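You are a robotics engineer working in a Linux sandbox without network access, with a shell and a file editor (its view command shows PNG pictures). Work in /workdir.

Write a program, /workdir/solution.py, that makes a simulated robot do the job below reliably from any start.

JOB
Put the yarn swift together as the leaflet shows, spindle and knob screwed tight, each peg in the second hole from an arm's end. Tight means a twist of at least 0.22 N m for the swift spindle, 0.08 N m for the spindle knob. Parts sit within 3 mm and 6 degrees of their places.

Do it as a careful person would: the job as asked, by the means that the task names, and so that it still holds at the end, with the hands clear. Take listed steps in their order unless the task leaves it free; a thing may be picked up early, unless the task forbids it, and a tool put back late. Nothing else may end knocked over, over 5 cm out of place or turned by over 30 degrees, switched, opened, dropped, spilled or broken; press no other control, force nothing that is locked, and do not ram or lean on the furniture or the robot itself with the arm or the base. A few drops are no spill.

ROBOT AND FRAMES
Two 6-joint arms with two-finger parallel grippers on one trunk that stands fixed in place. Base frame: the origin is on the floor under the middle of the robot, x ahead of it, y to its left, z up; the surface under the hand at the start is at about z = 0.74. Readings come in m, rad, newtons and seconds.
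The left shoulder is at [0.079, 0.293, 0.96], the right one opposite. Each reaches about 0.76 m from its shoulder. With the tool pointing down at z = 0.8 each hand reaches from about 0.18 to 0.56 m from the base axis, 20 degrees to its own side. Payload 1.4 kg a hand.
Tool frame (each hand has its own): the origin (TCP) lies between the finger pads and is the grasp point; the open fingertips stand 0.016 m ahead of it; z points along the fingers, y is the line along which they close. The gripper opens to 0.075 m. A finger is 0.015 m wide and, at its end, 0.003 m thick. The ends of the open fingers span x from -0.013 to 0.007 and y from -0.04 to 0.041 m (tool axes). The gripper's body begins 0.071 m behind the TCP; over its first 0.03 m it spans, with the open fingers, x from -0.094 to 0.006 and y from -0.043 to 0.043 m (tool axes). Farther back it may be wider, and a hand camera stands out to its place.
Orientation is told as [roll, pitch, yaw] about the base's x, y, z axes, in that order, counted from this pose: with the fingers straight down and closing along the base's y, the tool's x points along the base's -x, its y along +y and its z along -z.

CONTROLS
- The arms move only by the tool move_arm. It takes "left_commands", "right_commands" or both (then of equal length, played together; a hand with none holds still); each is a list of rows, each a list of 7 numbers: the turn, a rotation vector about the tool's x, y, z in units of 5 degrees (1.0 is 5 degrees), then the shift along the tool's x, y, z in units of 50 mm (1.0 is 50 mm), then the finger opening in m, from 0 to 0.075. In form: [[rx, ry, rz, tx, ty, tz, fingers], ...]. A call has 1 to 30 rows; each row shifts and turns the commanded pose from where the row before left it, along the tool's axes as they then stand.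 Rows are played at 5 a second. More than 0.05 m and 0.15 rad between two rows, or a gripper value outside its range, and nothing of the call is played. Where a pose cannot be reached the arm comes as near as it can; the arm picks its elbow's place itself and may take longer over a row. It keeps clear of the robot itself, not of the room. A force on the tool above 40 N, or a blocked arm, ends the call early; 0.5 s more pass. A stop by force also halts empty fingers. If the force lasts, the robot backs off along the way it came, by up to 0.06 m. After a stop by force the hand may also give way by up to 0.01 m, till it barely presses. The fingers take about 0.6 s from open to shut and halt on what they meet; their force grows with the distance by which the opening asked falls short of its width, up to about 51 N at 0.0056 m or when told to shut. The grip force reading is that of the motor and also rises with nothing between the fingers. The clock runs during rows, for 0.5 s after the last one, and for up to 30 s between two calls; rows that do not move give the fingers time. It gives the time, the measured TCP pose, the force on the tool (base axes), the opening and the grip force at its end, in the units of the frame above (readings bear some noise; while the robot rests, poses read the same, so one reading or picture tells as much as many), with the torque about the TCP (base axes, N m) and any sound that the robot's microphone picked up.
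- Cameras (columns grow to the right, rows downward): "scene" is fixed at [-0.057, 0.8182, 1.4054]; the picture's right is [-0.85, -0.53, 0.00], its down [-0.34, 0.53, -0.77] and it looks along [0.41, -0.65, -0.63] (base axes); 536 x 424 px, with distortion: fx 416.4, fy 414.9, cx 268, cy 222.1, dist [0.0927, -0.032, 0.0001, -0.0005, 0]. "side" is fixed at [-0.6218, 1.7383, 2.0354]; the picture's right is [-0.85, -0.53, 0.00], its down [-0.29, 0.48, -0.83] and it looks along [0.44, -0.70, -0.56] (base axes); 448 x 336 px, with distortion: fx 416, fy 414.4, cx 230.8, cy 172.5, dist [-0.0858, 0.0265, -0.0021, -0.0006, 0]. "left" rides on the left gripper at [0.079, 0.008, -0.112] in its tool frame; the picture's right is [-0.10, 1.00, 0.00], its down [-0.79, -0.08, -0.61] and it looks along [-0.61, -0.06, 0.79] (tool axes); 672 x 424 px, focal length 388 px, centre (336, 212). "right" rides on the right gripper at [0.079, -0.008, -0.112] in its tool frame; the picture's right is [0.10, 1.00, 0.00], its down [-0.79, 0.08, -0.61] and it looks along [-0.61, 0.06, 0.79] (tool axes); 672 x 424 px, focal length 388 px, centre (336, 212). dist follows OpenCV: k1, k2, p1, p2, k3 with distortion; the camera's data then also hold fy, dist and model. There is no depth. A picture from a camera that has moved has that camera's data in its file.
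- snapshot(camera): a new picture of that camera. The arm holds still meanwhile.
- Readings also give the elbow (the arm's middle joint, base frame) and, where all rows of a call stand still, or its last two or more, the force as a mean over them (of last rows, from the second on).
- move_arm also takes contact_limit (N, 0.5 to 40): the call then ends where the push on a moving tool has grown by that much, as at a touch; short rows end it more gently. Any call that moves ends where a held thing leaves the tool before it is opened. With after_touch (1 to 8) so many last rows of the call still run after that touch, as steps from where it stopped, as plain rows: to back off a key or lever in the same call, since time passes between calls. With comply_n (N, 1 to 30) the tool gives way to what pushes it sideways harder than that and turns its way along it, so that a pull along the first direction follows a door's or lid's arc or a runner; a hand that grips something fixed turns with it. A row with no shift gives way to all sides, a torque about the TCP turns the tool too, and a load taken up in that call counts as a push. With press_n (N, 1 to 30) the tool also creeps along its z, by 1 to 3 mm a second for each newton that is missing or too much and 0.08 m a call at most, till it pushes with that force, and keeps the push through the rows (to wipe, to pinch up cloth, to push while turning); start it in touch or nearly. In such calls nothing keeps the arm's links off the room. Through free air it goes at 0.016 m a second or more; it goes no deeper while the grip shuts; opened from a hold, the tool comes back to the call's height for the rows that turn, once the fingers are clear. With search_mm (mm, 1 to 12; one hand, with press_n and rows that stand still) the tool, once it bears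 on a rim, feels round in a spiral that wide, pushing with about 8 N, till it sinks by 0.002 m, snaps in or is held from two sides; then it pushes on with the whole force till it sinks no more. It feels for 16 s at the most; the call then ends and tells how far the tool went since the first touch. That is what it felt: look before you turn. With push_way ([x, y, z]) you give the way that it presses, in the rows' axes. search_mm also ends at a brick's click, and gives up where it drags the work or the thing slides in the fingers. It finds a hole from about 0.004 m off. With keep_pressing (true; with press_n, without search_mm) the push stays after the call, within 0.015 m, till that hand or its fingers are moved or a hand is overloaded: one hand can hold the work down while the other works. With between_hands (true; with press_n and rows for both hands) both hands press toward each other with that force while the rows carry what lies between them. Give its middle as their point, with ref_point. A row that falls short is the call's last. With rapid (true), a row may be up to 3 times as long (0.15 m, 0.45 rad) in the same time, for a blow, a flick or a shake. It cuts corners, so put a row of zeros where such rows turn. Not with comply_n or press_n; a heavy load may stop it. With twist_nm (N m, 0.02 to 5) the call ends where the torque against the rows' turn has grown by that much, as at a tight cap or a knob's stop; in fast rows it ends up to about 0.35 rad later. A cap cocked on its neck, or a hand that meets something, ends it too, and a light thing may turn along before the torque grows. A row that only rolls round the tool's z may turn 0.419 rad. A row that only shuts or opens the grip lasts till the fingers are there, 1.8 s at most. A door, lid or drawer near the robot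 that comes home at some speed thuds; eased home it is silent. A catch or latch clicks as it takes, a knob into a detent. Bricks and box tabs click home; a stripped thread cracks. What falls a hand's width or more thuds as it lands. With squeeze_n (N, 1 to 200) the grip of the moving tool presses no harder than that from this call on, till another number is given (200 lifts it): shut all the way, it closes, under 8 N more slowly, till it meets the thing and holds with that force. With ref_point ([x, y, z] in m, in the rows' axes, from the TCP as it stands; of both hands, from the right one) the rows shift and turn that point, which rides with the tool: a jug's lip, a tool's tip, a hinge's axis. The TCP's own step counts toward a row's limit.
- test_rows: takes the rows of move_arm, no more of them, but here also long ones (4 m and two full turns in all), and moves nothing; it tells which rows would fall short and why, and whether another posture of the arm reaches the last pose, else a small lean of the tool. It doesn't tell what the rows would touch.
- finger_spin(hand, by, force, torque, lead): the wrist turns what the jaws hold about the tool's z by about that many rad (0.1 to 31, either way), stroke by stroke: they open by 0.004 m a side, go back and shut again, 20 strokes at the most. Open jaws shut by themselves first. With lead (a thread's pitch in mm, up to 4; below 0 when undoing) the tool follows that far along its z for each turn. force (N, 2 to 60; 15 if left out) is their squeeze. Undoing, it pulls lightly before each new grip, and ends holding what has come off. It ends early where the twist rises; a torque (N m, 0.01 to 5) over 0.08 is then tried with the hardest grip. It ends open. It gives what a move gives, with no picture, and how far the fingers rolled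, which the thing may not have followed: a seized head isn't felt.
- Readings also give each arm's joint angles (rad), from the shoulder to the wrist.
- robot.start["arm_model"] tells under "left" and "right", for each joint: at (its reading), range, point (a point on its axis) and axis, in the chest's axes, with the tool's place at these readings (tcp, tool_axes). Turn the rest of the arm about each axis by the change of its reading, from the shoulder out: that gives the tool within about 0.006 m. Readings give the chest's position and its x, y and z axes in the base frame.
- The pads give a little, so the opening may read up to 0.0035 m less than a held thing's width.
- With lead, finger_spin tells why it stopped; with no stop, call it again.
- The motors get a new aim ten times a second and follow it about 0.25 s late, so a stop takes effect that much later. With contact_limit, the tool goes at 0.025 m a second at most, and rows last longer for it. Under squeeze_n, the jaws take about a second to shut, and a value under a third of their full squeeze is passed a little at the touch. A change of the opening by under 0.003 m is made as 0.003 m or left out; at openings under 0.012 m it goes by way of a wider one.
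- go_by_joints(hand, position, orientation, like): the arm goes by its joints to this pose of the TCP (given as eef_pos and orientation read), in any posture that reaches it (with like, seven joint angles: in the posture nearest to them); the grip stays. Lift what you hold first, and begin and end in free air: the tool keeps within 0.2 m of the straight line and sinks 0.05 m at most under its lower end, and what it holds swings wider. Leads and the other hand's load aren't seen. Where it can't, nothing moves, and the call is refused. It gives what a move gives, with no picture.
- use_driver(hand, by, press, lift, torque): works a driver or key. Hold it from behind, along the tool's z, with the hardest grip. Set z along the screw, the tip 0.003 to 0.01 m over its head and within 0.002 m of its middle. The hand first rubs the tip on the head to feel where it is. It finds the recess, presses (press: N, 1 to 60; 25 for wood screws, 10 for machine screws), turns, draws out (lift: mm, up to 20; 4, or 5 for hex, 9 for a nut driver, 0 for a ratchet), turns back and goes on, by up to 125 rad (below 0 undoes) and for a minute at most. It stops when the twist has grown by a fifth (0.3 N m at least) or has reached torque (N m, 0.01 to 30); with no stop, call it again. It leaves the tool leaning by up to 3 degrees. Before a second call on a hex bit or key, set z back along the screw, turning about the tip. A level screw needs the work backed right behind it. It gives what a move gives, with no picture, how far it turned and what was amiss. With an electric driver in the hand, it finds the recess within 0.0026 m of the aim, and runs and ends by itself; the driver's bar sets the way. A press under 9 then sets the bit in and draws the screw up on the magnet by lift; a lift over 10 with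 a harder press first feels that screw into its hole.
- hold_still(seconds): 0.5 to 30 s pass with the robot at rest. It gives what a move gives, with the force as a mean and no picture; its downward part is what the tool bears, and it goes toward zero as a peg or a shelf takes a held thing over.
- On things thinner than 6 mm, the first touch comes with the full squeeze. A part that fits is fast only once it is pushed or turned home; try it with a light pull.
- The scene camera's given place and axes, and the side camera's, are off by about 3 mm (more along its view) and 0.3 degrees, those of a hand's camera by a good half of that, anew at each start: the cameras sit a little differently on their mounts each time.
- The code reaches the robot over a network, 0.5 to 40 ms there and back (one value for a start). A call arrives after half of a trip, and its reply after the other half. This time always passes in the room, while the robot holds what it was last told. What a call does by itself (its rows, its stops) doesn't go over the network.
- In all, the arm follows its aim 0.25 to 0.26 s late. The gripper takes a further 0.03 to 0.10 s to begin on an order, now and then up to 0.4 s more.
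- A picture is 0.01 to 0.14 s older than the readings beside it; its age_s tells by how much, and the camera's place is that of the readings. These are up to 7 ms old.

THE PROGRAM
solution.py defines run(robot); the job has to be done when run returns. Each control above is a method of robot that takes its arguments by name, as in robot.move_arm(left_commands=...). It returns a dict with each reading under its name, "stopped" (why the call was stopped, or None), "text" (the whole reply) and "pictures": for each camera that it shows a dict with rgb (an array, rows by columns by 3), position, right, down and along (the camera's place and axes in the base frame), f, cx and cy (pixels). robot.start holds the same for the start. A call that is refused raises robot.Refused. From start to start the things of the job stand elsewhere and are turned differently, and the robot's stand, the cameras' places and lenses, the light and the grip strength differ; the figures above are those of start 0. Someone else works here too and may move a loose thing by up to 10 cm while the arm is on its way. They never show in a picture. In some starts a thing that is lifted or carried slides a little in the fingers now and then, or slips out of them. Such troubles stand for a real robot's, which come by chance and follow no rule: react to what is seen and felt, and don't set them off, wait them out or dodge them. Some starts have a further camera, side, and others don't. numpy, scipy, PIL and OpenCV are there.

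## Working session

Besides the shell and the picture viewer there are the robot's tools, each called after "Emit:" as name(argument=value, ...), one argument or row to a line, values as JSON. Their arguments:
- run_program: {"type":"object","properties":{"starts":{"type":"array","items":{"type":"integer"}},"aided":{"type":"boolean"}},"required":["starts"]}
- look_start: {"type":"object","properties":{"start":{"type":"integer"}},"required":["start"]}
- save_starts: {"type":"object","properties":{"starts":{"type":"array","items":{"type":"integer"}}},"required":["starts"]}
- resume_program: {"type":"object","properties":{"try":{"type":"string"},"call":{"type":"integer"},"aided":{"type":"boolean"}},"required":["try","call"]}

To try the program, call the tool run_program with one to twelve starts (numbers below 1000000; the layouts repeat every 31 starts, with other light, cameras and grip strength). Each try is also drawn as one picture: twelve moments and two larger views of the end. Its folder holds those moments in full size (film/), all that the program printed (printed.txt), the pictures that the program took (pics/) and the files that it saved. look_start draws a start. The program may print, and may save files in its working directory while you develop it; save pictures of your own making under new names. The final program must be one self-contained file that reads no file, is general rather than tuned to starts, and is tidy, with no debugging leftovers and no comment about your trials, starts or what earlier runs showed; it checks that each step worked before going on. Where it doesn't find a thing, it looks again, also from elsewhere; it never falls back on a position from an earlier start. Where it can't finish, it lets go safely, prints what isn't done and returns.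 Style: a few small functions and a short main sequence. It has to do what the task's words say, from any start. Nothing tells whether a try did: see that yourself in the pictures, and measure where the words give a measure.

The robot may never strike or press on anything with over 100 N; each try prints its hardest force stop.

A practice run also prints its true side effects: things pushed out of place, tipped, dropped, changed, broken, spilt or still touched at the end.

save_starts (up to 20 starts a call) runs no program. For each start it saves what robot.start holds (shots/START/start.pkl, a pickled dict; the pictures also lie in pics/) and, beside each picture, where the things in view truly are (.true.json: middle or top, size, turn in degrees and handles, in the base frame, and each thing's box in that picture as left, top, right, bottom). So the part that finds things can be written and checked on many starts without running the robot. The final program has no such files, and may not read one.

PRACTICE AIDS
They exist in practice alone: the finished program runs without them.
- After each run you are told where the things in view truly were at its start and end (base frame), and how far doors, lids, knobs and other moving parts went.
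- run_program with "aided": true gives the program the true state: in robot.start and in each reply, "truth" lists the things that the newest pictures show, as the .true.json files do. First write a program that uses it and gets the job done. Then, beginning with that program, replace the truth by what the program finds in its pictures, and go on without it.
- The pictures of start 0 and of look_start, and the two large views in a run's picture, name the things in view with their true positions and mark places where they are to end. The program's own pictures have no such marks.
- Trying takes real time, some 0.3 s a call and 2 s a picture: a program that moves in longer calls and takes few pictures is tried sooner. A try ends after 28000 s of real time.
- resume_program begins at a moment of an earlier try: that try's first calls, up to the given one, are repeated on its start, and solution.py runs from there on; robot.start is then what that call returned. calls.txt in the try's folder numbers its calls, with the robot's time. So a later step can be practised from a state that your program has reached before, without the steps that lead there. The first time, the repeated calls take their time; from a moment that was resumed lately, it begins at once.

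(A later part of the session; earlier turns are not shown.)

```bash
cd /workdir; cat src/e_vision.py src/f_hand.py
```

```text
# ---------------------------------------------------------------- pictures

BLUE, WOOD, BROWN, RED, WHITE = range(5)
STEP = 0.004
PLAN = np.dstack(np.meshgrid(np.arange(0.1, 0.86, STEP), np.arange(-0.5, 0.86, STEP), indexing="ij"))


def sample(image, pixels):
    pixels = np.asarray(pixels, np.float32)
    flat = pixels.reshape(-1, 2)
    flat = np.resize(flat, (len(flat) // 1000 + 1, 1000, 2))
    values = cv2.remap(image, flat, None, cv2.INTER_LINEAR, borderMode=cv2.BORDER_REPLICATE)
    return values.reshape((-1,) + image.shape[2:])[:pixels[..., 0].size].reshape(pixels.shape[:-1] + image.shape[2:])


def warmth(rgb):
    """Above zero for wood, below it for the blue table."""
    return (rgb[..., 0] - rgb[..., 2]) / (rgb[..., 0] + rgb[..., 2] + 12)


def ramp(values, low, high):
    return np.clip((values - low) / (high - low), 0, 1).astype(np.float32)


def stated_pose(picture):
    axes = np.column_stack([picture[k] for k in ("right", "down", "along")])
    return pose(picture["position"], Rotation.from_matrix(axes).as_matrix())


class View:
    """A picture, freed of distortion, with its camera (x right, y down, z along)."""

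    def __init__(self, picture, camera):
        self.camera = camera
        self.f = np.array([picture["f"], picture.get("fy", picture["f"])])
        self.centre = np.array([picture["cx"], picture["cy"]]) - 0.5
        rgb = np.asarray(picture["rgb"], np.float32)
        if "dist" in picture:
            K = np.array([[self.f[0], 0, self.centre[0]], [0, self.f[1], self.centre[1]], [0, 0, 1]])
            rgb = cv2.undistort(rgb, K, np.asarray(picture["dist"], float))
        self.rgb = cv2.GaussianBlur(rgb, (0, 0), 0.7)
        self.soft = cv2.GaussianBlur(rgb, (0, 0), 1.6)
        self.size = np.array(rgb.shape[1::-1])

    def project(self, points):
        local = apply(inv(self.camera.T), points)
        return local[..., :2] / np.maximum(local[..., 2:], 1e-3) * self.f + self.centre

    def shows(self, pixels, rim=4):
        return ((pixels > rim) & (pixels < self.size - 1 - rim)).all(-1)

    def colours(self):
        """How much each pixel looks like table, light wood, dark wood, red and white, judged against the table's blue."""
        logs, blue = np.log(self.rgb + 4), warmth(self.rgb) < -0.08
        r, g, b = np.moveaxis(logs - (np.median(logs[blue], 0) if blue.any() else 5), 2, 0)
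        warm, red = ramp(r - b, 0.4, 0.6), ramp(r - g, 0.7, 0.95)
        return np.dstack([ramp(r - b, 0.18, 0.08) * ramp(g, -0.9, -0.6), warm * (1 - red) * ramp(g, -0.6, -0.3),
                          warm * (1 - red) * ramp(g, -0.15, -0.4), red, ramp(r - b, 0.08, 0.16) * (1 - warm) * ramp(r, 0.1, 0.25)])

    def from_above(self, image, z):
        """The image laid on the level plane at that height, cell by cell."""
        pixels = self.project(np.dstack([PLAN, np.full(PLAN.shape[:2], z)]))
        return sample(image, pixels) * self.shows(pixels)

    def hidden(self, points, thing, margin):
        """Which of the points lie behind the thing, grown by a margin."""
        back = inv(thing.T)
        eye = apply(back, self.camera.p)
        rays = apply(back, points) - eye
        behind = np.zeros(len(points), bool)
        near = np.flatnonzero(np.linalg.norm(np.cross(unit(rays), eye), axis=1) < thing.shape.radius + 0.003)
        for planes, _ in thing.shape.hulls if len(near) else []:
            rate = rays[near] @ planes[:, :3].T
            cut = (margin - planes[:, :3] @ eye - planes[:, 3]) / np.where(np.abs(rate) < 1e-12, 1e-12, rate)
            enter, leave = np.where(rate < 0, cut, 0).max(1), np.where(rate >= 0, cut, 1).min(1)
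            behind[near] |= (enter > 0) & (enter < np.minimum(leave, 1 - (8 * margin + 0.001 if margin > 0 else 0)))
        return behind

    def edges(self, thing, others, spacing=4.0):
        """The edges of the thing that this picture should show: their rows, outward normals, and which are outline."""
        rows, T = thing.shape.edges, thing.T
        sight = unit(apply(inv(T), self.camera.p) - rows[:, :3])
        facing = np.c_[(sight * rows[:, 6:9]).sum(1), (sight * rows[:, 9:12]).sum(1)]
        hole = rows[:, 12] == HOLE
        outline = ((facing[:, 0] > 0) != (facing[:, 1] > 0)) & ~hole
        keep = outline | ((rows[:, 12] == SHARP) & (facing.min(1) > 0.1)) | (hole & (facing[:, 0] > 0.3))
        rows, outline, hole, sight = rows[keep], outline[keep], hole[keep], sight[keep]
        corner = rows[:, 6:9] + rows[:, 9:12]
        rim = unit(np.cross(sight, rows[:, 3:6]))
        rim = np.where(outline[:, None], rim * np.sign((rim * corner).sum(1, keepdims=True)), unit(corner))
        corners = apply(T, rows[:, :3])
        rows[:, :3] += rows[:, 14:15] * (rim - corner)
        points = apply(T, rows[:, :3])
        pixels = self.project(points)
        along = self.project(points + rows[:, 3:6] @ T[:3, :3].T * rows[:, 13:14]) - pixels
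        normals = unit(along) @ [[0, 1], [-1, 0]]
        outward = np.where(hole[:, None], rows[:, 9:12], corner) @ T[:3, :3].T
        normals *= np.where(((self.project(points + outward * 1e-3) - pixels) * normals).sum(1) < 0, -1, 1)[:, None]
        shown = self.shows(pixels)
        run = np.cumsum(np.linalg.norm(along, axis=1) * shown * np.where(hole, 2, 1)) // spacing
        keep = np.flatnonzero(shown & (np.diff(run, prepend=-1) > 0))
        for other in [thing] + others:
            if len(keep):
                keep = keep[~self.hidden(corners[keep], other, -0.0003 if other is thing else other.shape.margin)]
        return rows[keep], normals[keep], outline[keep]

    def probe(self, pixels, normals, outline, holes, reach):
        """How far along its normal each model edge is from the likeliest edge in the picture, and how strong that is."""
        steps = np.arange(-reach - 3, reach + 4)
        line = pixels[:, None] + normals[:, None] * steps[:, None]
        side = (normals @ [[0, 1], [-1, 0]])[:, None] * np.where(holes, 0.5, 1.3)[:, None, None]
        rgb = sum(sample(self.rgb, line + side * k) for k in (-1, 0, 1)) / 3
        slope = (rgb[:, 4:-2] - rgb[:, 2:-4]) / 2
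        to_table = np.clip((warmth(rgb[:, :-6]) - warmth(rgb[:, 6:])) / 0.2, 0, 1)
        strength = np.sqrt((slope ** 2).mean(2))
        strength = np.where(outline[:, None], 0.5 * strength + to_table * np.maximum(slope[..., 2] - slope[..., 0], 0), strength)
        strength = np.where(holes[:, None], np.maximum(slope[..., :2].mean(2), 0), strength)
        middle = strength[:, 1:-1]
        peaks = np.where((middle >= strength[:, :-2]) & (middle > strength[:, 2:]), middle, 0)
        best = (np.minimum(peaks, 40) * np.exp(-1.2 * (steps[4:-4] / reach) ** 2)).argmax(1)
        i = np.arange(len(best))
        low, top, high = strength[i, best], strength[i, best + 1], strength[i, best + 2]
        offset = steps[4:-4][best] + np.clip(0.5 * (high - low) / np.maximum(2 * top - low - high, 1e-6), -0.5, 0.5)
        return offset, np.clip((peaks[i, best] * np.sqrt(100 / np.clip(rgb.mean((1, 2)), 30, 100)) - 2) / 8, 0, 1)

    def flow(self, thing, rows):
        """The pixels of these edge points, and how they move as the thing shifts and turns."""
        points = apply(thing.T, rows[:, :3])
        pixels = self.project(points)
        shift = np.stack([(self.project(points + axis * 1e-5) - pixels) / 1e-5 for axis in np.eye(3)], 2)
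        return pixels, np.concatenate([shift, np.cross((points - thing.p)[:, None], shift)], 2)

    def search(self, thing, edges, doubt):
        """The step, within the doubt, that lays the thing's edges best on those of the picture."""
        rows, normals, outline = edges
        pixels, flow = self.flow(thing, rows)
        root = np.linalg.cholesky(doubt + 1e-12 * np.eye(6))
        J = np.einsum("pi,pik->pk", normals, flow) @ root
        worth = np.sqrt(np.einsum("pi,ij,pj->p", J, np.linalg.inv(J.T @ J + 50 * np.eye(6)), J))
        picked = np.searchsorted(np.cumsum(worth) / worth.sum(), (np.arange(120) + 0.5) / 120)
        pixels, flow, normals, outline, holes = (part[picked] for part in (pixels, flow, normals, outline, rows[:, 12] == HOLE))
        _, sizes, ways = np.linalg.svd((flow @ root).reshape(-1, 6) / np.sqrt(len(picked)), full_matrices=False)
        counts = np.round(np.minimum(3 * sizes[:4] / 2.5, [14, 12, 5, 2])).astype(int)
        if counts[0] < 2:
            return np.zeros(6)
        grid = np.array(list(itertools.product(*[np.linspace(-3, 3, 2 * n + 1) if n > 1 else [0] for n in counts])))
        grid = grid[np.linalg.norm(grid, axis=1) < 3.3]
        steps = grid @ ways[:4] @ root.T
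        places = pixels + np.einsum("pik,sk->spi", flow, steps)
        inside, outside = sample(self.soft, places - 2.5 * normals), sample(self.soft, places + 2.5 * normals)
        contrast = np.where(holes, (outside - inside).mean(2), np.abs(inside - outside).mean(2))
        score = 0.6 * np.clip(contrast / 40, 0, 1) + outline * np.clip((warmth(inside) - warmth(outside)) / 0.25, 0, 1)
        return steps[(score.mean(1) - 0.01 * (grid ** 2).sum(1)).argmax()]

    def fit(self, thing, others, doubt):
        """Where this picture shows the thing, starting from where it is believed to be."""
        trial = Thing(thing.name, thing.shape, thing.T)
        edges = self.edges(trial, others)
        if len(edges[0]) < 12:
            return None
        total = self.search(trial, edges, doubt)
        range_error = np.r_[thing.p - self.camera.p, 0, 0, 0] * 0.0007 / thing.shape.radius
        model_error = MODEL_ERROR + np.outer(range_error, range_error)
        for reach in (8, 6, 4, 3, 3):
            trial.local = moved(thing.T, total[:3], total[3:])
            rows, normals, outline = self.edges(trial, others)
            if len(rows) < 12:
                return None
            pixels, flow = self.flow(trial, rows)
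            coarse = np.hypot(1, rows[:, 15:] * self.f[0] / norm(trial.p - self.camera.p) / 1.2)
            J = np.einsum("pi,pik->pk", normals / coarse, flow)
            offset, weight = self.probe(pixels, normals * coarse, outline, rows[:, 12] == HOLE, reach)
            step = np.zeros(6)
            for scale in np.array([0.6, 0.4, 0.25, 0.2]) * reach:
                w = weight / (1 + ((offset - J @ step) / scale) ** 2) ** 2 / 1.5 ** 2
                information = J.T @ (J * w[:, None])
                cap = np.linalg.inv(np.eye(6) + information @ model_error)
                pull = cap @ (J.T @ (w * offset) + information @ total)
                information = cap @ information
                step = doubt @ np.linalg.solve(np.eye(6) + information @ doubt, pull) - total
            total = total + step
        met = (np.abs(offset - J @ step) < 1.5) & (weight > 0.25)
        known = 4 * np.linalg.inv(doubt + LEEWAY)
        weakest = eigh(J[met].T @ J[met] + known, J.T @ J + known, eigvals_only=True)[0]
        return Sighting(moved(thing.T, total[:3], total[3:]), information, np.average(met, weights=1 + 2 * (outline | (rows[:, 12] == HOLE))), weakest, len(met))


class Sighting(NamedTuple):
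    """A fitted pose, with the share of the edges that were met: in all, and in the least supported direction."""
    T: np.ndarray
    information: np.ndarray
    met: float
    weakest: float
    count: int

    @property
    def quality(self):
        return self.met + 0.5 * min(self.weakest, 0.6) - 0.3


MODEL_ERROR = np.diag(np.square([0.00015] * 3 + [0.001] * 3))
LEEWAY = np.diag(np.square([0.0015] * 3 + [0.008] * 3))

# ---------------------------------------------------------------- hands

OPEN = 0.075
ARM_ERRORS = [0.03] * 5 + [0.07] + [0.03] * 4 + [0.006] * 3 + [0.012] * 2 + [0.005] * 3
WOBBLE = np.array([0.0006] * 3 + [0.0026] * 3)
MOST_LAG = np.array([0.01] * 3 + [0.04] * 3)


class Arm(Thing):
    """The tool's pose by its reading, with the joints' offsets and sag and the errors of the base and the tool."""

    def __init__(self, sign):
        super().__init__("arm", local=np.zeros(len(ARM_ERRORS)))
        self.sign, self.read, self.cache = sign, None, None

    def true(self, read, errors=None):
        e = self.local if errors is None else errors
        q = inverse(self.sign, read)
        if np.isnan(q).any():
            return read
        T, joints = forward(self.sign, q)
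        out = np.array([np.cos(q[0]), -self.sign * np.sin(q[0]), 0])
        load = np.r_[(joints[:3] - T[:3, 3]) @ out, (joints[3] - T[:3, 3]) @ np.cross(Z, out)]
        T = forward(self.sign, q + e[:6] + np.r_[0, e[6:10] * load, 0])[0] @ pose(e[15:])
        return moved(T, e[10:13], np.r_[e[13:15], 0], shoulder(self.sign))

    def note(self, read):
        self.read, self.cache = read, {}

    @property
    def T(self):
        if "T" not in self.cache:
            self.cache["T"] = self.true(self.read)
        return self.cache["T"]

    def nudge(self, step):
        self.local = self.local + step
        self.cache.pop("T", None)

    def own_slope(self):
        if "slope" not in self.cache:
            steps = self.local + 1e-5 * np.eye(len(self.local))
            self.cache["slope"] = np.column_stack([gap(self.T, self.true(self.read, e)) / 1e-5 for e in steps])
        return self.cache["slope"]


def line(A, B, stride, turn=0.14):
    """The poses of the rows that lead straight from A to B."""
    d = gap(A, B)
    count = int(np.ceil(max(norm(d[:3]) / stride, norm(d[3:]) / min(turn, 9 * stride), 1e-3)))
    return [between(A, B, (i + 1) / count) for i in range(count)]


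class Trouble(Exception):
    """A step did not go as planned."""


class Hand(Thing):
    """A gripper with its camera. It is told true poses, and works out the readings that go with them."""

    def __init__(self, robot, side, belief):
        self.robot, self.belief, self.sign = robot, belief, 1 if side == "left" else -1
        self.arm = belief.enter(Arm(self.sign), ARM_ERRORS)
        super().__init__(side, carrier=self.arm)
        belief.enter(self, WOBBLE)
        self.grip, self.held, self.aligned = OPEN, None, False
        self.note(robot.start)
        self.command, self.lag = self.arm.read, np.zeros(6)
        mount = inv(self.arm.read) @ stated_pose(robot.start["pictures"][side])
        self.camera = belief.enter(Thing("camera", local=mount, carrier=self), [0.002] * 3 + [0.003] * 3)

    def note(self, reply):
        R = Rotation.from_euler("xyz", reply[self.name + "_orientation"]).as_matrix() @ DOWN
        read = pose(reply[self.name + "_eef_pos"], R)
        if self.arm.read is not None:
            keep = np.exp(-norm(gap(self.arm.read, read) * [8, 8, 8, 2, 2, 2]) - 0.02)
            self.local = between(np.eye(4), self.local, keep)
            self.belief.loosen(self, WOBBLE * np.sqrt(1 - keep ** 2), keep)
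            self.belief.loosen(self.arm, np.multiply(ARM_ERRORS, 0.02 * np.sqrt(1 - keep)))
        self.arm.note(read)
        self.reply, self.force = reply, np.array(reply[self.name + "_contact_force"])
        self.opening = reply[self.name + "_opening"]
        self.shape = gripper(round(self.opening * 500) * 2)

    def picture(self):
        return View(self.robot.snapshot(camera=self.name)["pictures"][self.name], self.camera)

    def reading(self, T):
        """The reading at which the tool truly is at T."""
        read = T
        for _ in range(4):
            d = gap(self.arm.true(read) @ self.local, T)
            read = moved(read, d[:3], d[3:])
        return read

    def pushing(self, T, force, point):
        """The command under which the tool, held at T, pushes with that force at that point."""
        return sprung(self.sign, self.reading(T), np.r_[force, np.cross(point - T[:3, 3], force)])

    def joints(self, poses):
        """The joint readings, roughly, for true poses of the tool."""
        return inverse(self.sign, poses) - self.arm.local[:6]

    def play(self, path, grip=None, **options):
        """Set the fingers if a grip is given; then go through these readings, one a row, commanding ahead by the lag."""
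        aims = [self.command]
        if grip is not None:
            self.grip, aims = grip, aims * 2
        for T in path:
            aims += line(aims[-1], moved(T, self.lag[:3], self.lag[3:]), 0.049, 0.44 if "rapid" in options else 0.14)
        for first in range(0, len(aims) - 1, 30):
            part = aims[first:first + 31]
            steps = [inv(A) @ B for A, B in zip(part, part[1:])]
            rows = [[*map(float, np.r_[np.degrees(rotvec(d)) / 5, d[:3, 3] / 0.05]), self.grip] for d in steps]
            self.note(self.robot.move_arm(**{self.name + "_commands": rows}, **options))
            self.command = part[-1]
            stopped = self.reply["stopped"]
            if stopped or norm(gap(self.command, self.arm.read)[:3]) > 0.06:
                self.rest()
                raise Trouble(f"the {self.name} arm was stopped: {stopped or 'it fell short'}")
            if self.held and self.opening < 0.003:
                raise Trouble(f"the {self.held.name} has slipped out")

    def rest(self):
        """Take the load off the arm: its command becomes the pose that it has."""
        here = {"position": "_eef_pos", "orientation": "_orientation", "like": "_joint angles"}
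        self.command, self.lag = self.arm.read, np.zeros(6)
        self.note(self.robot.go_by_joints(hand=self.name, **{key: self.reply[self.name + v] for key, v in here.items()}))

    def trim(self):
        """Make up, from now on, for what friction and load keep the tool behind its command in free air."""
        self.lag = np.clip(gap(self.arm.read, self.command), -MOST_LAG, MOST_LAG)

    def go(self, *poses, stride=0.02):
        path = [self.arm.read]
        for T in poses:
            path += line(path[-1], self.reading(T), stride)
        self.play(path[1:])

    def settle(self, T, within, tries=3):
        """Go to T in free air, and correct till it is that near."""
        for _ in range(tries):
            d = gap(self.T, T)
            if max(norm(d[:2]), abs(d[2]) / 2, norm(d[3:]) / 12) < within:
                break
            self.trim()
            self.go(T)

    def fingers(self, opening):
        self.grip = float(np.clip(opening, 0, OPEN))
        self.play([self.arm.read])
```

```bash
cd /workdir; cat src/g_bench.py src/h_plan.py
```

```text
# ---------------------------------------------------------------- the bench: what is on it, and keeping track of that

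class Kind(NamedTuple):
    """A kind of thing, and the patch of colour by which it is found."""
    shape: Shape
    colour: int
    patch: tuple  # its length and width
    rests: tuple  # the poses in which the thing may be, with the patch's middle over the origin


def flat(height):
    return pose(Z * (TABLE + height))


def on_side(height, shift=0.0):
    return pose((shift, 0, TABLE + height), rot(Y * np.pi / 2))


KINDS = {"leaflet": Kind(LEAFLET, WHITE, (0.02, 0.42), [pose((-0.01, 0, TABLE))]),
         "block": Kind(BLOCK, WOOD, (0.19, 0.11), [flat(0.015)]),
         "lower arm": Kind(LOWER_ARM, WOOD, (0.4, 0.032), [flat(0.008)]),
         "upper arm": Kind(UPPER_ARM, WOOD, (0.4, 0.032), [flat(0.008)]),
         "lower foot": Kind(LOWER_FOOT, WOOD, (0.28, 0.044), [flat(0.012)]),
         "upper foot": Kind(UPPER_FOOT, WOOD, (0.28, 0.044), [flat(0.012)]),
         "knob": Kind(KNOB, RED, (0.028, 0.028), [flat(0.0115), on_side(0.0155)]),
         "ring": Kind(RING, WHITE, (0.024, 0.024), [flat(0.005)]),
         "spindle": Kind(SPINDLE, BROWN, (0.03, 0.03), [flat(0.055), on_side(0.017, 0.009)]),
         "peg": Kind(PEG, BROWN, (0.09, 0.012), [on_side(0.0078)])}
PEG_HOLES = [pose((x, y, 0.05)) for x in (0.015, 0.07) for y in (-0.028, 0.028)]

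# How things tend to move on their carriers: on the table, in the fingers, on their seats, and the arms on the ring.
SLIDE = np.array([0.001, 0.001, 0.0001, 0.001, 0.001, 0.01])
SLIP = np.array([0.001, 0.0001, 0.001, 0.004, 0.02, 0.002])
RATTLE = np.array([0.0002, 0.0002, 0.0005, 0.004, 0.004, 0.002])
SPIN = np.array([0.0001, 0.0001, 0.0002, 0.006, 0.006, 0.02])


def play(thing):
    if thing.carrier is None:
        return SLIDE * [1, 1, 1, 1, 1, 4 if lies(thing) else 1]
    return SLIP if isinstance(thing.carrier, Hand) else SPIN if thing.name == "lower arm" else RATTLE


def is_bar(thing):
    return thing.shape.radius > 0.12


def lies(thing):
    return abs(thing.T[2, 2]) < 0.6


def patches(plan, size):
    """The likeliest few places and yaws of a patch of that size, in a plan that is 1 on its colour and -1 on the table."""
    yaws = np.arange(-18, 18) * np.pi / 36 if size[0] != size[1] else [0]
    span = np.arange(-(n := int(max(size) / 2 / STEP) + 9), n + 1) * STEP
    x, y = np.meshgrid(span, span, indexing="ij")
    scores = []
    for c, s in zip(np.cos(yaws), np.sin(yaws)):
        beyond = np.maximum(np.abs(c * x + s * y) - size[0] / 2, np.abs(c * y - s * x) - size[1] / 2)
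        inside, around = (cv2.filter2D(plan, -1, part / part.sum(), borderType=cv2.BORDER_CONSTANT)
                          for part in (beyond < 0, np.abs(beyond - 0.018) < 0.007))
        scores.append((inside > 0.35) * (inside - around))
    best, which = np.max(scores, 0), np.argmax(scores, 0)
    for _ in range(3):
        cell = np.unravel_index(best.argmax(), best.shape)
        if best[cell] > 0.6:
            yield pose((*PLAN[cell], 0), rot(Z * yaws[which[cell]]))
        best[np.linalg.norm(PLAN - PLAN[cell], axis=2) < 0.02 + max(size) / 4] = 0


def levelled(T, rest):
    """The pose nearest to T in which a thing rests like that."""
    axis = 2 if abs(rest[2, 2]) < 0.6 else 0
    return pose((*T[:2, 3], rest[2, 3]), rot(Z * heading(T[:3, axis])) @ rest[:3, :3])


class Bench:
    """The hands, the things on the table, and what the cameras have told about them."""

    def __init__(self, robot):
        self.robot, self.belief, self.view = robot, Belief(), None
        self.hands = [Hand(robot, side, self.belief) for side in ("left", "right")]
        self.parts = {name: self.belief.enter(Thing(name, kind.shape), SLIDE) for name, kind in KINDS.items() if name != "peg"}
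        self.pegs = [self.belief.enter(Thing("peg", PEG, hole, self.parts["block"]), 3 * RATTLE) for hole in PEG_HOLES]
        self.stand, self.lost = Thing("stand", STAND), list(self.parts.values())
        self.table, self.site = np.zeros(PLAN.shape[:2], np.uint8), None
        for hand in self.hands:
            view = View(robot.start["pictures"][hand.name], hand.camera)
            self.sight(view, Thing("fingers", finger_outline(hand.sign), carrier=hand), [])

    @property
    def things(self):
        """All things whose place is known."""
        return [thing for thing in [*self.parts.values(), *self.pegs] if thing.chain[-1] not in self.lost]

    def around(self, thing):
        return [other for other in self.things + self.hands + [self.stand] if other is not thing]

    def forget(self, thing):
        self.belief.hand_over(thing, None)
        self.lost += [thing] * (thing not in self.lost)

    def shake(self, thing, size):
        """The thing, or whatever it stands on, may have moved."""
        for link in thing.chain:
            if link.name in KINDS:
                self.belief.loosen(link, play(link) * size)

    def sight(self, view, thing, others):
        """Fit the thing to the picture. True if it is seen, False if it is not where it should be, None if hidden."""
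        found = view.fit(thing, others, 2 * self.belief.doubt(thing, view.camera) + LEEWAY)
        if found is None:
            return None
        if found.quality < 0.8:
            known = self.belief.P.copy()
            self.shake(thing, 3)
            again = view.fit(thing, others, 2 * self.belief.doubt(thing, view.camera) + LEEWAY)
            found, self.belief.P = again if again and again.quality > found.quality + 0.1 else found, known
        for size in (0.5, 1, 2, 4, 0) if found.quality > 0.55 + min(12 * norm(found.T[:3, 3] - thing.p), 0.25) else ():
            if self.belief.surprise(thing, view.camera, found.T, found.information) < 12:
                self.belief.observe(thing, view.camera, found.T, found.information)
                return True
            self.belief.loosen(view.camera.carrier, WOBBLE * min(size, 1))
            self.shake(thing, size)
        return False

    def align(self, view):
        """While an arm's error is still large, lay the edges of all things together on its picture."""
        middle = Thing("middle", local=pose(apply(view.camera.T, 0.35 * Z)))
        for _ in range(2):
            doubt, edges = self.belief.doubt(middle, view.camera), []
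            for thing in self.things:
                edges.append(view.edges(thing, self.around(thing)))
                edges[-1][0][:, :3] = apply(thing.T, edges[-1][0][:, :3]) - middle.p
            if np.trace(doubt[:3, :3]) > 0.012 ** 2 and sum(len(rows) for rows, _, _ in edges) > 80:
                step = view.search(middle, [np.concatenate(part) for part in zip(*edges)], doubt)
                self.belief.observe(middle, view.camera, moved(middle.T, step[:3], step[3:]), 4 * np.linalg.inv(doubt))

    def follow(self, view, arm):
        """The mounted arms spin freely: try this one at every turn."""
        lower = self.parts["lower arm"]
        start, best = lower.local, (0.75, None)
        for turn in np.arange(-7, 8) * (0.11 if self.parts["upper arm"].carrier is lower else 0.21):
            lower.local = moved(start, turn=Z * turn)
            found = view.fit(arm, self.around(arm), 2 * self.belief.doubt(arm, view.camera) + LEEWAY + np.diag([0] * 5 + [0.003]))
            if found and found.count > 60 and found.quality > best[0]:
                best = (found.quality, moved(lower.local, turn=Z * gap(arm.T, found.T)[5]))
        lower.local = start if best[1] is None else best[1]
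        self.belief.loosen(lower, SPIN)

    def look(self, hand):
        """Take a picture with this hand, and fit all known things to it."""
        self.view = view = hand.picture()
        lower, seen = self.parts["lower arm"], {}
        if hand.held:
            self.belief.loosen(hand.held, SLIP * 0.3)
        if lower.carrier is self.parts["spindle"]:
            self.belief.loosen(lower, SPIN * 0.5)
        if not hand.aligned:
            self.align(view)
        shown = {thing: len(view.edges(thing, [hand])[0]) for thing in self.things if thing.name != "leaflet"}
        for again in (False, True):
            for thing in sorted(shown, key=shown.get, reverse=True):
                if shown[thing] and seen.get(thing, False) is False:
                    if again and shown[thing] > 100 and is_bar(thing) and self.parts["spindle"] in thing.chain:
                        self.follow(view, thing)
                    seen[thing] = self.sight(view, thing, self.around(thing))
        hand.aligned |= sum(map(bool, seen.values())) > 1
        return seen

    def candidates(self, view, colours, thing):
        """Poses at which the picture has the thing's colour and no known thing accounts for it; each with its rest."""
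        kind = KINDS[thing.name]
        image = colours[..., kind.colour] - colours[..., BLUE]
        for other in self.things:
            for _, corners in other.shape.hulls if KINDS[other.name].colour == kind.colour else ():
                cv2.fillConvexPoly(image, cv2.convexHull(view.project(apply(other.T, corners)).clip(-999, 1999).astype(np.int32)), 0)
        for rest in kind.rests:
            ways = {"peg": 2, "block": 2}.get(thing.name, 12 if abs(rest[2, 2]) < 0.6 else 1)
            for place, way in itertools.product(patches(view.from_above(image, rest[2, 3]), kind.patch), range(ways)):
                yield place @ pose(R=rot(Z * 2 * np.pi * way / ways)) @ rest, rest

    def find(self, view, thing):
        """Search the whole picture for a lost thing. The pegs tell which way round their block is."""
        colours, last, best = view.colours(), thing.local, (0.7, None)
        self.table |= view.from_above(colours[..., BLUE], TABLE) > 0.9
        riders = [other for other in [*self.parts.values(), *self.pegs] if thing in other.chain[1:]]
        for thing.local, rest in self.candidates(view, colours, thing):
            spread = np.array([0.007, 0.007, 0.001] + ([0.15] * 3 if lies(thing) else [0.005, 0.005, 0.04]))
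            level = np.diag([0, 0, 1, 1, 1, 0])
            doubt = level @ self.belief.doubt(Thing("place", local=thing.T), view.camera) @ level + np.diag(spread ** 2)
            found = view.fit(thing, self.around(thing) + riders, doubt)
            if found and found.count > 20 and found.quality > 0.7 and eigh(found.information[:2, :2])[0][0] > 0.005 ** -2:
                pegs = [apply(found.T @ inv(thing.T) @ peg.T, Z * z) for peg in riders if peg.name == "peg" for z in (-0.02, 0, 0.02)]
                score = found.quality + (sample(colours[..., BROWN], view.project(np.array(pegs))).mean() if pegs else 0)
                best = max(best, (score, found, rest, spread), key=lambda entry: entry[0])
        thing.local = last
        if best[1]:
            _, found, rest, spread = best
            self.belief.put(thing, levelled(found.T, rest), spread * [10, 10, 0.3, 1, 1, 5])
            self.belief.observe(thing, view.camera, found.T, found.information)
            self.lost.remove(thing)

    def on_table(self, poses, points):
        """For each pose, whether all these points are over what was seen of the table's top."""
        top = cv2.morphologyEx(np.pad(self.table, 30), cv2.MORPH_CLOSE, np.ones((45, 45), np.uint8))[30:-30, 30:-30]
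        cells = np.round((spread_out(poses, points)[..., :2] - PLAN[0, 0]) / STEP).astype(int).clip(0, np.array(top.shape) - 1)
        return top[cells[..., 0], cells[..., 1]].all(1)


# ---------------------------------------------------------------- room to move, and ways to hold things

CELL, CORNER = 0.002, np.array([-0.1, -0.8])
MARGINS = (0.002, 0.005, 0.01, 0.02)
CROWDING = np.array([np.inf, 2.0, 0.6, 0.15, 0.0])
JOINT_MARGINS = np.array([0.1, 0.1, 0.25, 0.06, 0.1, 0.12])


class Relief:
    """The height of the things on the table, cell by cell, grown by each of the margins."""

    def __init__(self, things):
        top = np.zeros((550, 850), np.float32)
        pieces = [apply(thing.T, corners) for thing in things for _, corners in thing.shape.hulls]
        for corners in sorted(pieces, key=lambda corners: corners[:, 2].max()):
            cv2.fillConvexPoly(top, cv2.convexHull(self.cells(corners)[:, ::-1].copy()), corners[:, 2].max())
        discs = [cv2.getStructuringElement(cv2.MORPH_ELLIPSE, (2 * round(m / CELL) + 1,) * 2) for m in MARGINS]
        self.tops = np.dstack([np.maximum(cv2.dilate(top, disc) + m, TABLE - 0.001) for m, disc in zip(MARGINS, discs)])

    @staticmethod
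    def cells(points):
        return np.clip(np.round((points[..., :2] - CORNER) / CELL), 0, [549, 849]).astype(np.int32)

    def crowding(self, poses, points):
        """For each pose, the cost of how near these points come to anything."""
        points = spread_out(poses, points)
        cells = self.cells(points)
        return CROWDING[(points[..., 2:] > self.tops[cells[..., 0], cells[..., 1]]).all(1).sum(1)]


def strain(hand, poses):
    """For each pose of the tool, the cost of how near the joints are to their ends."""
    q = hand.joints(poses)
    spare = np.nan_to_num(np.minimum(q - LIMITS[:, 0], LIMITS[:, 1] - q), nan=-1.0) / JOINT_MARGINS
    return np.where(spare.min(-1) > 1, (1.5 / np.maximum(spare, 1) ** 2).sum(-1), np.inf)


def hand_skin(opening):
    return gripper(round(opening * 500) * 2).skin


def cost(hand, poses, relief, opening):
    """For each pose of the tool, how awkward it is; infinite if it is out of reach or in something's way."""
    total = strain(hand, poses)
    reached = np.isfinite(total)
    total[reached] += relief.crowding(poses[reached], hand_skin(opening))
    return total


class Grip(NamedTuple):
    """How a kind of part is held."""
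    width: float
    depth: float  # how far ahead of the TCP the fingers pinch it
    floor: float  # the fingertips stay above this z of the part
    pitch: float  # the lean of the hand that shows its fit best
    offsets: tuple = (0.0,)  # places along a bar
    necks: tuple = ()  # places along its axis, with their widths, for when it lies on its side


class Way(NamedTuple):
    """One way to hold a part: the hand faces by the yaw, leans forward by the pitch and sideways by the lean."""
    yaw: float
    pitch: float
    offset: float
    width: float
    lean: float = 0.0

    @property
    def opening(self):
        return self.width + (0.013 if self.lean else 0.02)


FOOT_GRIP = Grip(0.044, 0.004, -0.007, 0.25, (0, 0.037, 0.05, -0.05, 0.075, -0.075))
ARM_GRIP = Grip(0.032, 0.008, -0.005, 0.25, (0, 0.031, 0.045, -0.045, 0.07, -0.07, 0.1, -0.1))
GRIPS = {"lower foot": FOOT_GRIP, "upper foot": FOOT_GRIP, "lower arm": ARM_GRIP, "upper arm": ARM_GRIP,
         "spindle": Grip(0.034, 0.003, -0.021, 0.15, necks=((-0.012, 0.034), (0.027, 0.008), (-0.039, 0.008))),
         "ring": Grip(0.03, 0.011, -0.0035, 0.15), "knob": Grip(0.03, 0.006, -0.0075, 0.0, necks=((0, 0.03),)),
         "peg": Grip(0.0156, 0.002, 0.026, 0.15, necks=((0.003, 0.012),))}
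PITCHES = (-0.3, 0, 0.15, 0.3, 0.45, 0.6, 0.75, 0.9)
TURNS = np.arange(24) * np.pi / 12


def tool_at(yaw, pitch):
    return rot(Z * yaw) @ rot(-Y * pitch) @ DOWN


def ways_to_hold(thing):
    """Every way to hold the thing as it lies or stands."""
    grip, product = GRIPS[thing.name], itertools.product
    if is_bar(thing):
        return [Way(*way) for way in product((0, np.pi), PITCHES, grip.offsets, [grip.width], (0, -0.18, 0.18))]
    if lies(thing):
        ways = [Way(yaw, pitch, *neck) for yaw, pitch, neck in product((0, np.pi), np.arange(-0.9, 0.91, 0.1), grip.necks)]
        ways = [way for way in ways if not thing.shape.contains(apply(inv(thing.T) @ grasp(thing, way), hand_skin(way.width + 0.006)))]
        return [way._replace(lean=lean) for way in ways for lean in (0, -0.2, 0.2, -0.4, 0.4)]
    return [Way(yaw, pitch, 0, grip.width) for yaw, pitch in product(TURNS, PITCHES)]


def grasp(thing, way):
    """The pose of the tool for one of those ways."""
    grip, T, yaw = GRIPS[thing.name], thing.T, way.yaw
    depth = 0.009 if lies(thing) and way.width < 0.02 else grip.depth
    below = (0.016 - depth) * np.cos(way.pitch) + 0.007 * abs(np.sin(way.pitch)) + (0.015 if is_bar(thing) else way.opening / 2) * abs(way.lean)
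    yaw += heading(T[:3, 0]) if is_bar(thing) else heading(T[:3, 2]) if lies(thing) else 0
    along = np.cos(yaw) * X + np.sin(yaw) * Y
    if lies(thing):
        pinch = apply(T, Z * way.offset)
        pinch[2] = max(pinch[2], TABLE + 0.002 + below)
    else:
        pinch = apply(T, Z * (grip.floor + below)) + way.offset * unit(along - T[:3, 2] * (along @ T[:3, 2]))
    R = rot(along * way.lean) @ tool_at(yaw, way.pitch)
    return pose(pinch - R[:, 2] * depth, R)


def before(T):
    """Where the tool waits and looks before a grasp at T."""
    return raised(T @ pose(-0.025 * Z), 0.025)


def variants(thing, T):
    """The poses in which the thing looks the same as at T."""
    return np.array([T @ pose(R=rot(Z * turn)) for turn in ((0, np.pi) if is_bar(thing) else TURNS)])


def clockwise_runs(costs):
    """For each of the turns, how many that are not ruled out follow each other clockwise from it."""
    return np.array([np.argmin(np.r_[np.roll(np.isfinite(costs[::-1]), i + 1), False]) for i in range(len(costs))])


def delivery(hand, thing, hold, goal, rise, relief):
    """For each variant of the goal, the cost of setting the thing there from above. The hold is the tool in its frame."""
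    poses = variants(thing, goal) @ hold
    above = poses + rise * np.outer([0, 0, 1, 0], [0, 0, 0, 1])
    pitch, grip = np.arctan2(-poses[:, 2, 0], -poses[:, 2, 2]), GRIPS[thing.name]
    total = strain(hand, above) / 2 + 1.5 * np.abs(pitch - grip.pitch) + 4 * np.maximum(pitch - 0.7, 0) + 8 * np.abs(poses[:, 2, 1])
    reached = np.isfinite(total)
    total[reached] += cost(hand, poses[reached], relief, grip.width + 0.012)
    if thing.name == "knob" and goal[2, 3] > TABLE + 0.05:
        total += 0.5 * np.maximum(14 - clockwise_runs(total), 0)
    return total


def dislike(thing, way):
    if is_bar(thing):
        return 15 * abs(way.offset) + (way.offset < 0) + 15 * abs(way.lean)
    return 4 * abs(way.lean) + 2 * (way.width < 0.01)


def pickups(hands, thing, relief):
    """The ways in which the hands can get hold of the thing: cost, hand and way."""
    found = []
    for opening, group in itertools.groupby(sorted(ways_to_hold(thing), key=lambda way: way.opening), lambda way: way.opening):
        ways = list(group)
        poses = np.array([grasp(thing, way) for way in ways])
        waits = np.array([before(T) for T in poses])
        for hand in hands:
            total = [dislike(thing, way) for way in ways] + cost(hand, poses, relief, opening) + cost(hand, waits, relief, opening) / 3
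            total += 0.15 * np.nan_to_num(np.abs(hand.joints(waits) - hand.joints(hand.T))).max(1)
            found += [(value, hand, way) for value, way in zip(total, ways) if np.isfinite(value)]
    return sorted(found, key=lambda option: option[0])


def plan_move(options, thing, goal, rise, relief):
    """Of these pickups, the cheapest one that also takes the thing to the goal: cost, hand and way."""
    best, known = (np.inf, None, None), {}
    if np.isinf(relief.crowding(raised(thing.T, 0.04)[None], thing.shape.skin)):
        return best
    for value, hand, way in options:
        if value >= best[0]:
            break
        key = (hand, way[1:4]) if not is_bar(thing) and not lies(thing) else (hand, way[:4])
        if key not in known:
            known[key] = delivery(hand, thing, inv(thing.T) @ grasp(thing, way._replace(lean=0)), goal, rise, relief).min()
        if value + known[key] < best[0]:
            best = (value + known[key], hand, way)
    return best


def within_reach(hand, read):
    """This reading, drawn towards the arm's base or away from it till the arm can get there."""
    out = unit((read[:3, 3] - shoulder(hand.sign)) * [1, 1, 0])
    for shift in sorted(np.arange(-0.25, 0.1, 0.01), key=abs):
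        if slack(inverse(hand.sign, moved(read, out * shift))) > 0.04:
            return moved(read, out * shift)
    return None


def route(hand, goal, relief):
    """Readings that lead to the goal: up, across by the joints as low as is safe, and down."""
    points = hand.shape.skin
    if hand.held:
        points = np.vstack([points, apply(hand.held.local, hand.held.shape.skin)])
    ends, error = (hand.arm.read, hand.reading(goal)), (inv(hand.arm.read) @ hand.T, inv(hand.reading(goal)) @ goal)
    lowest = [apply(T, points)[:, 2].min() for T in (hand.T, goal)]
    best = (np.inf, None)
    for height, bow in itertools.product((0.765, 0.79, 0.82, 0.85, 0.88, 0.91, 0.94), (0, -0.3, 0.3)):
        tops = [within_reach(hand, raised(T, max(height - low, 0))) for T, low in zip(ends, lowest)]
        if any(T is None for T in tops):
            continue
        qa, qb = inverse(hand.sign, np.array(tops))
        shares = np.linspace(0, 1, int(np.abs((qb - qa) * [1.2, 1.2, 1, 1, 1, 1]).max() / 0.115) + 2 + 3 * (bow != 0))
        q = qa + np.outer(shares, qb - qa) + np.outer(np.sin(np.pi * shares), bow * np.array([0, 1, -1.2, 0.2, 0, 0]))
        across = [forward(hand.sign, joints)[0] for joints in q]
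        path = line(ends[0], tops[0], 0.03)[:-1] + across + line(tops[1], ends[1], 0.025)
        dense = np.array([between(A, B, k) @ between(*error, share) for A, B, share in zip(across, across[1:], shares)
                          for k in (0.33, 0.67, 1)])
        near = [np.linalg.norm(dense[:, :3, 3] - T[:3, 3], axis=1) < 0.03 for T in (hand.T, goal)]
        crowding = relief.crowding(dense, points)
        total = 8 * np.where(near[0] | near[1], np.where(crowding > 2, np.inf, 0), crowding).max() + 0.05 * len(path)
        if slack(q).min() > 0.02 and total < best[0]:
            best = (total, path)
    if best[1] is None:
        raise Trouble(f"the {hand.name} hand finds no clear way")
    return best[1]
```

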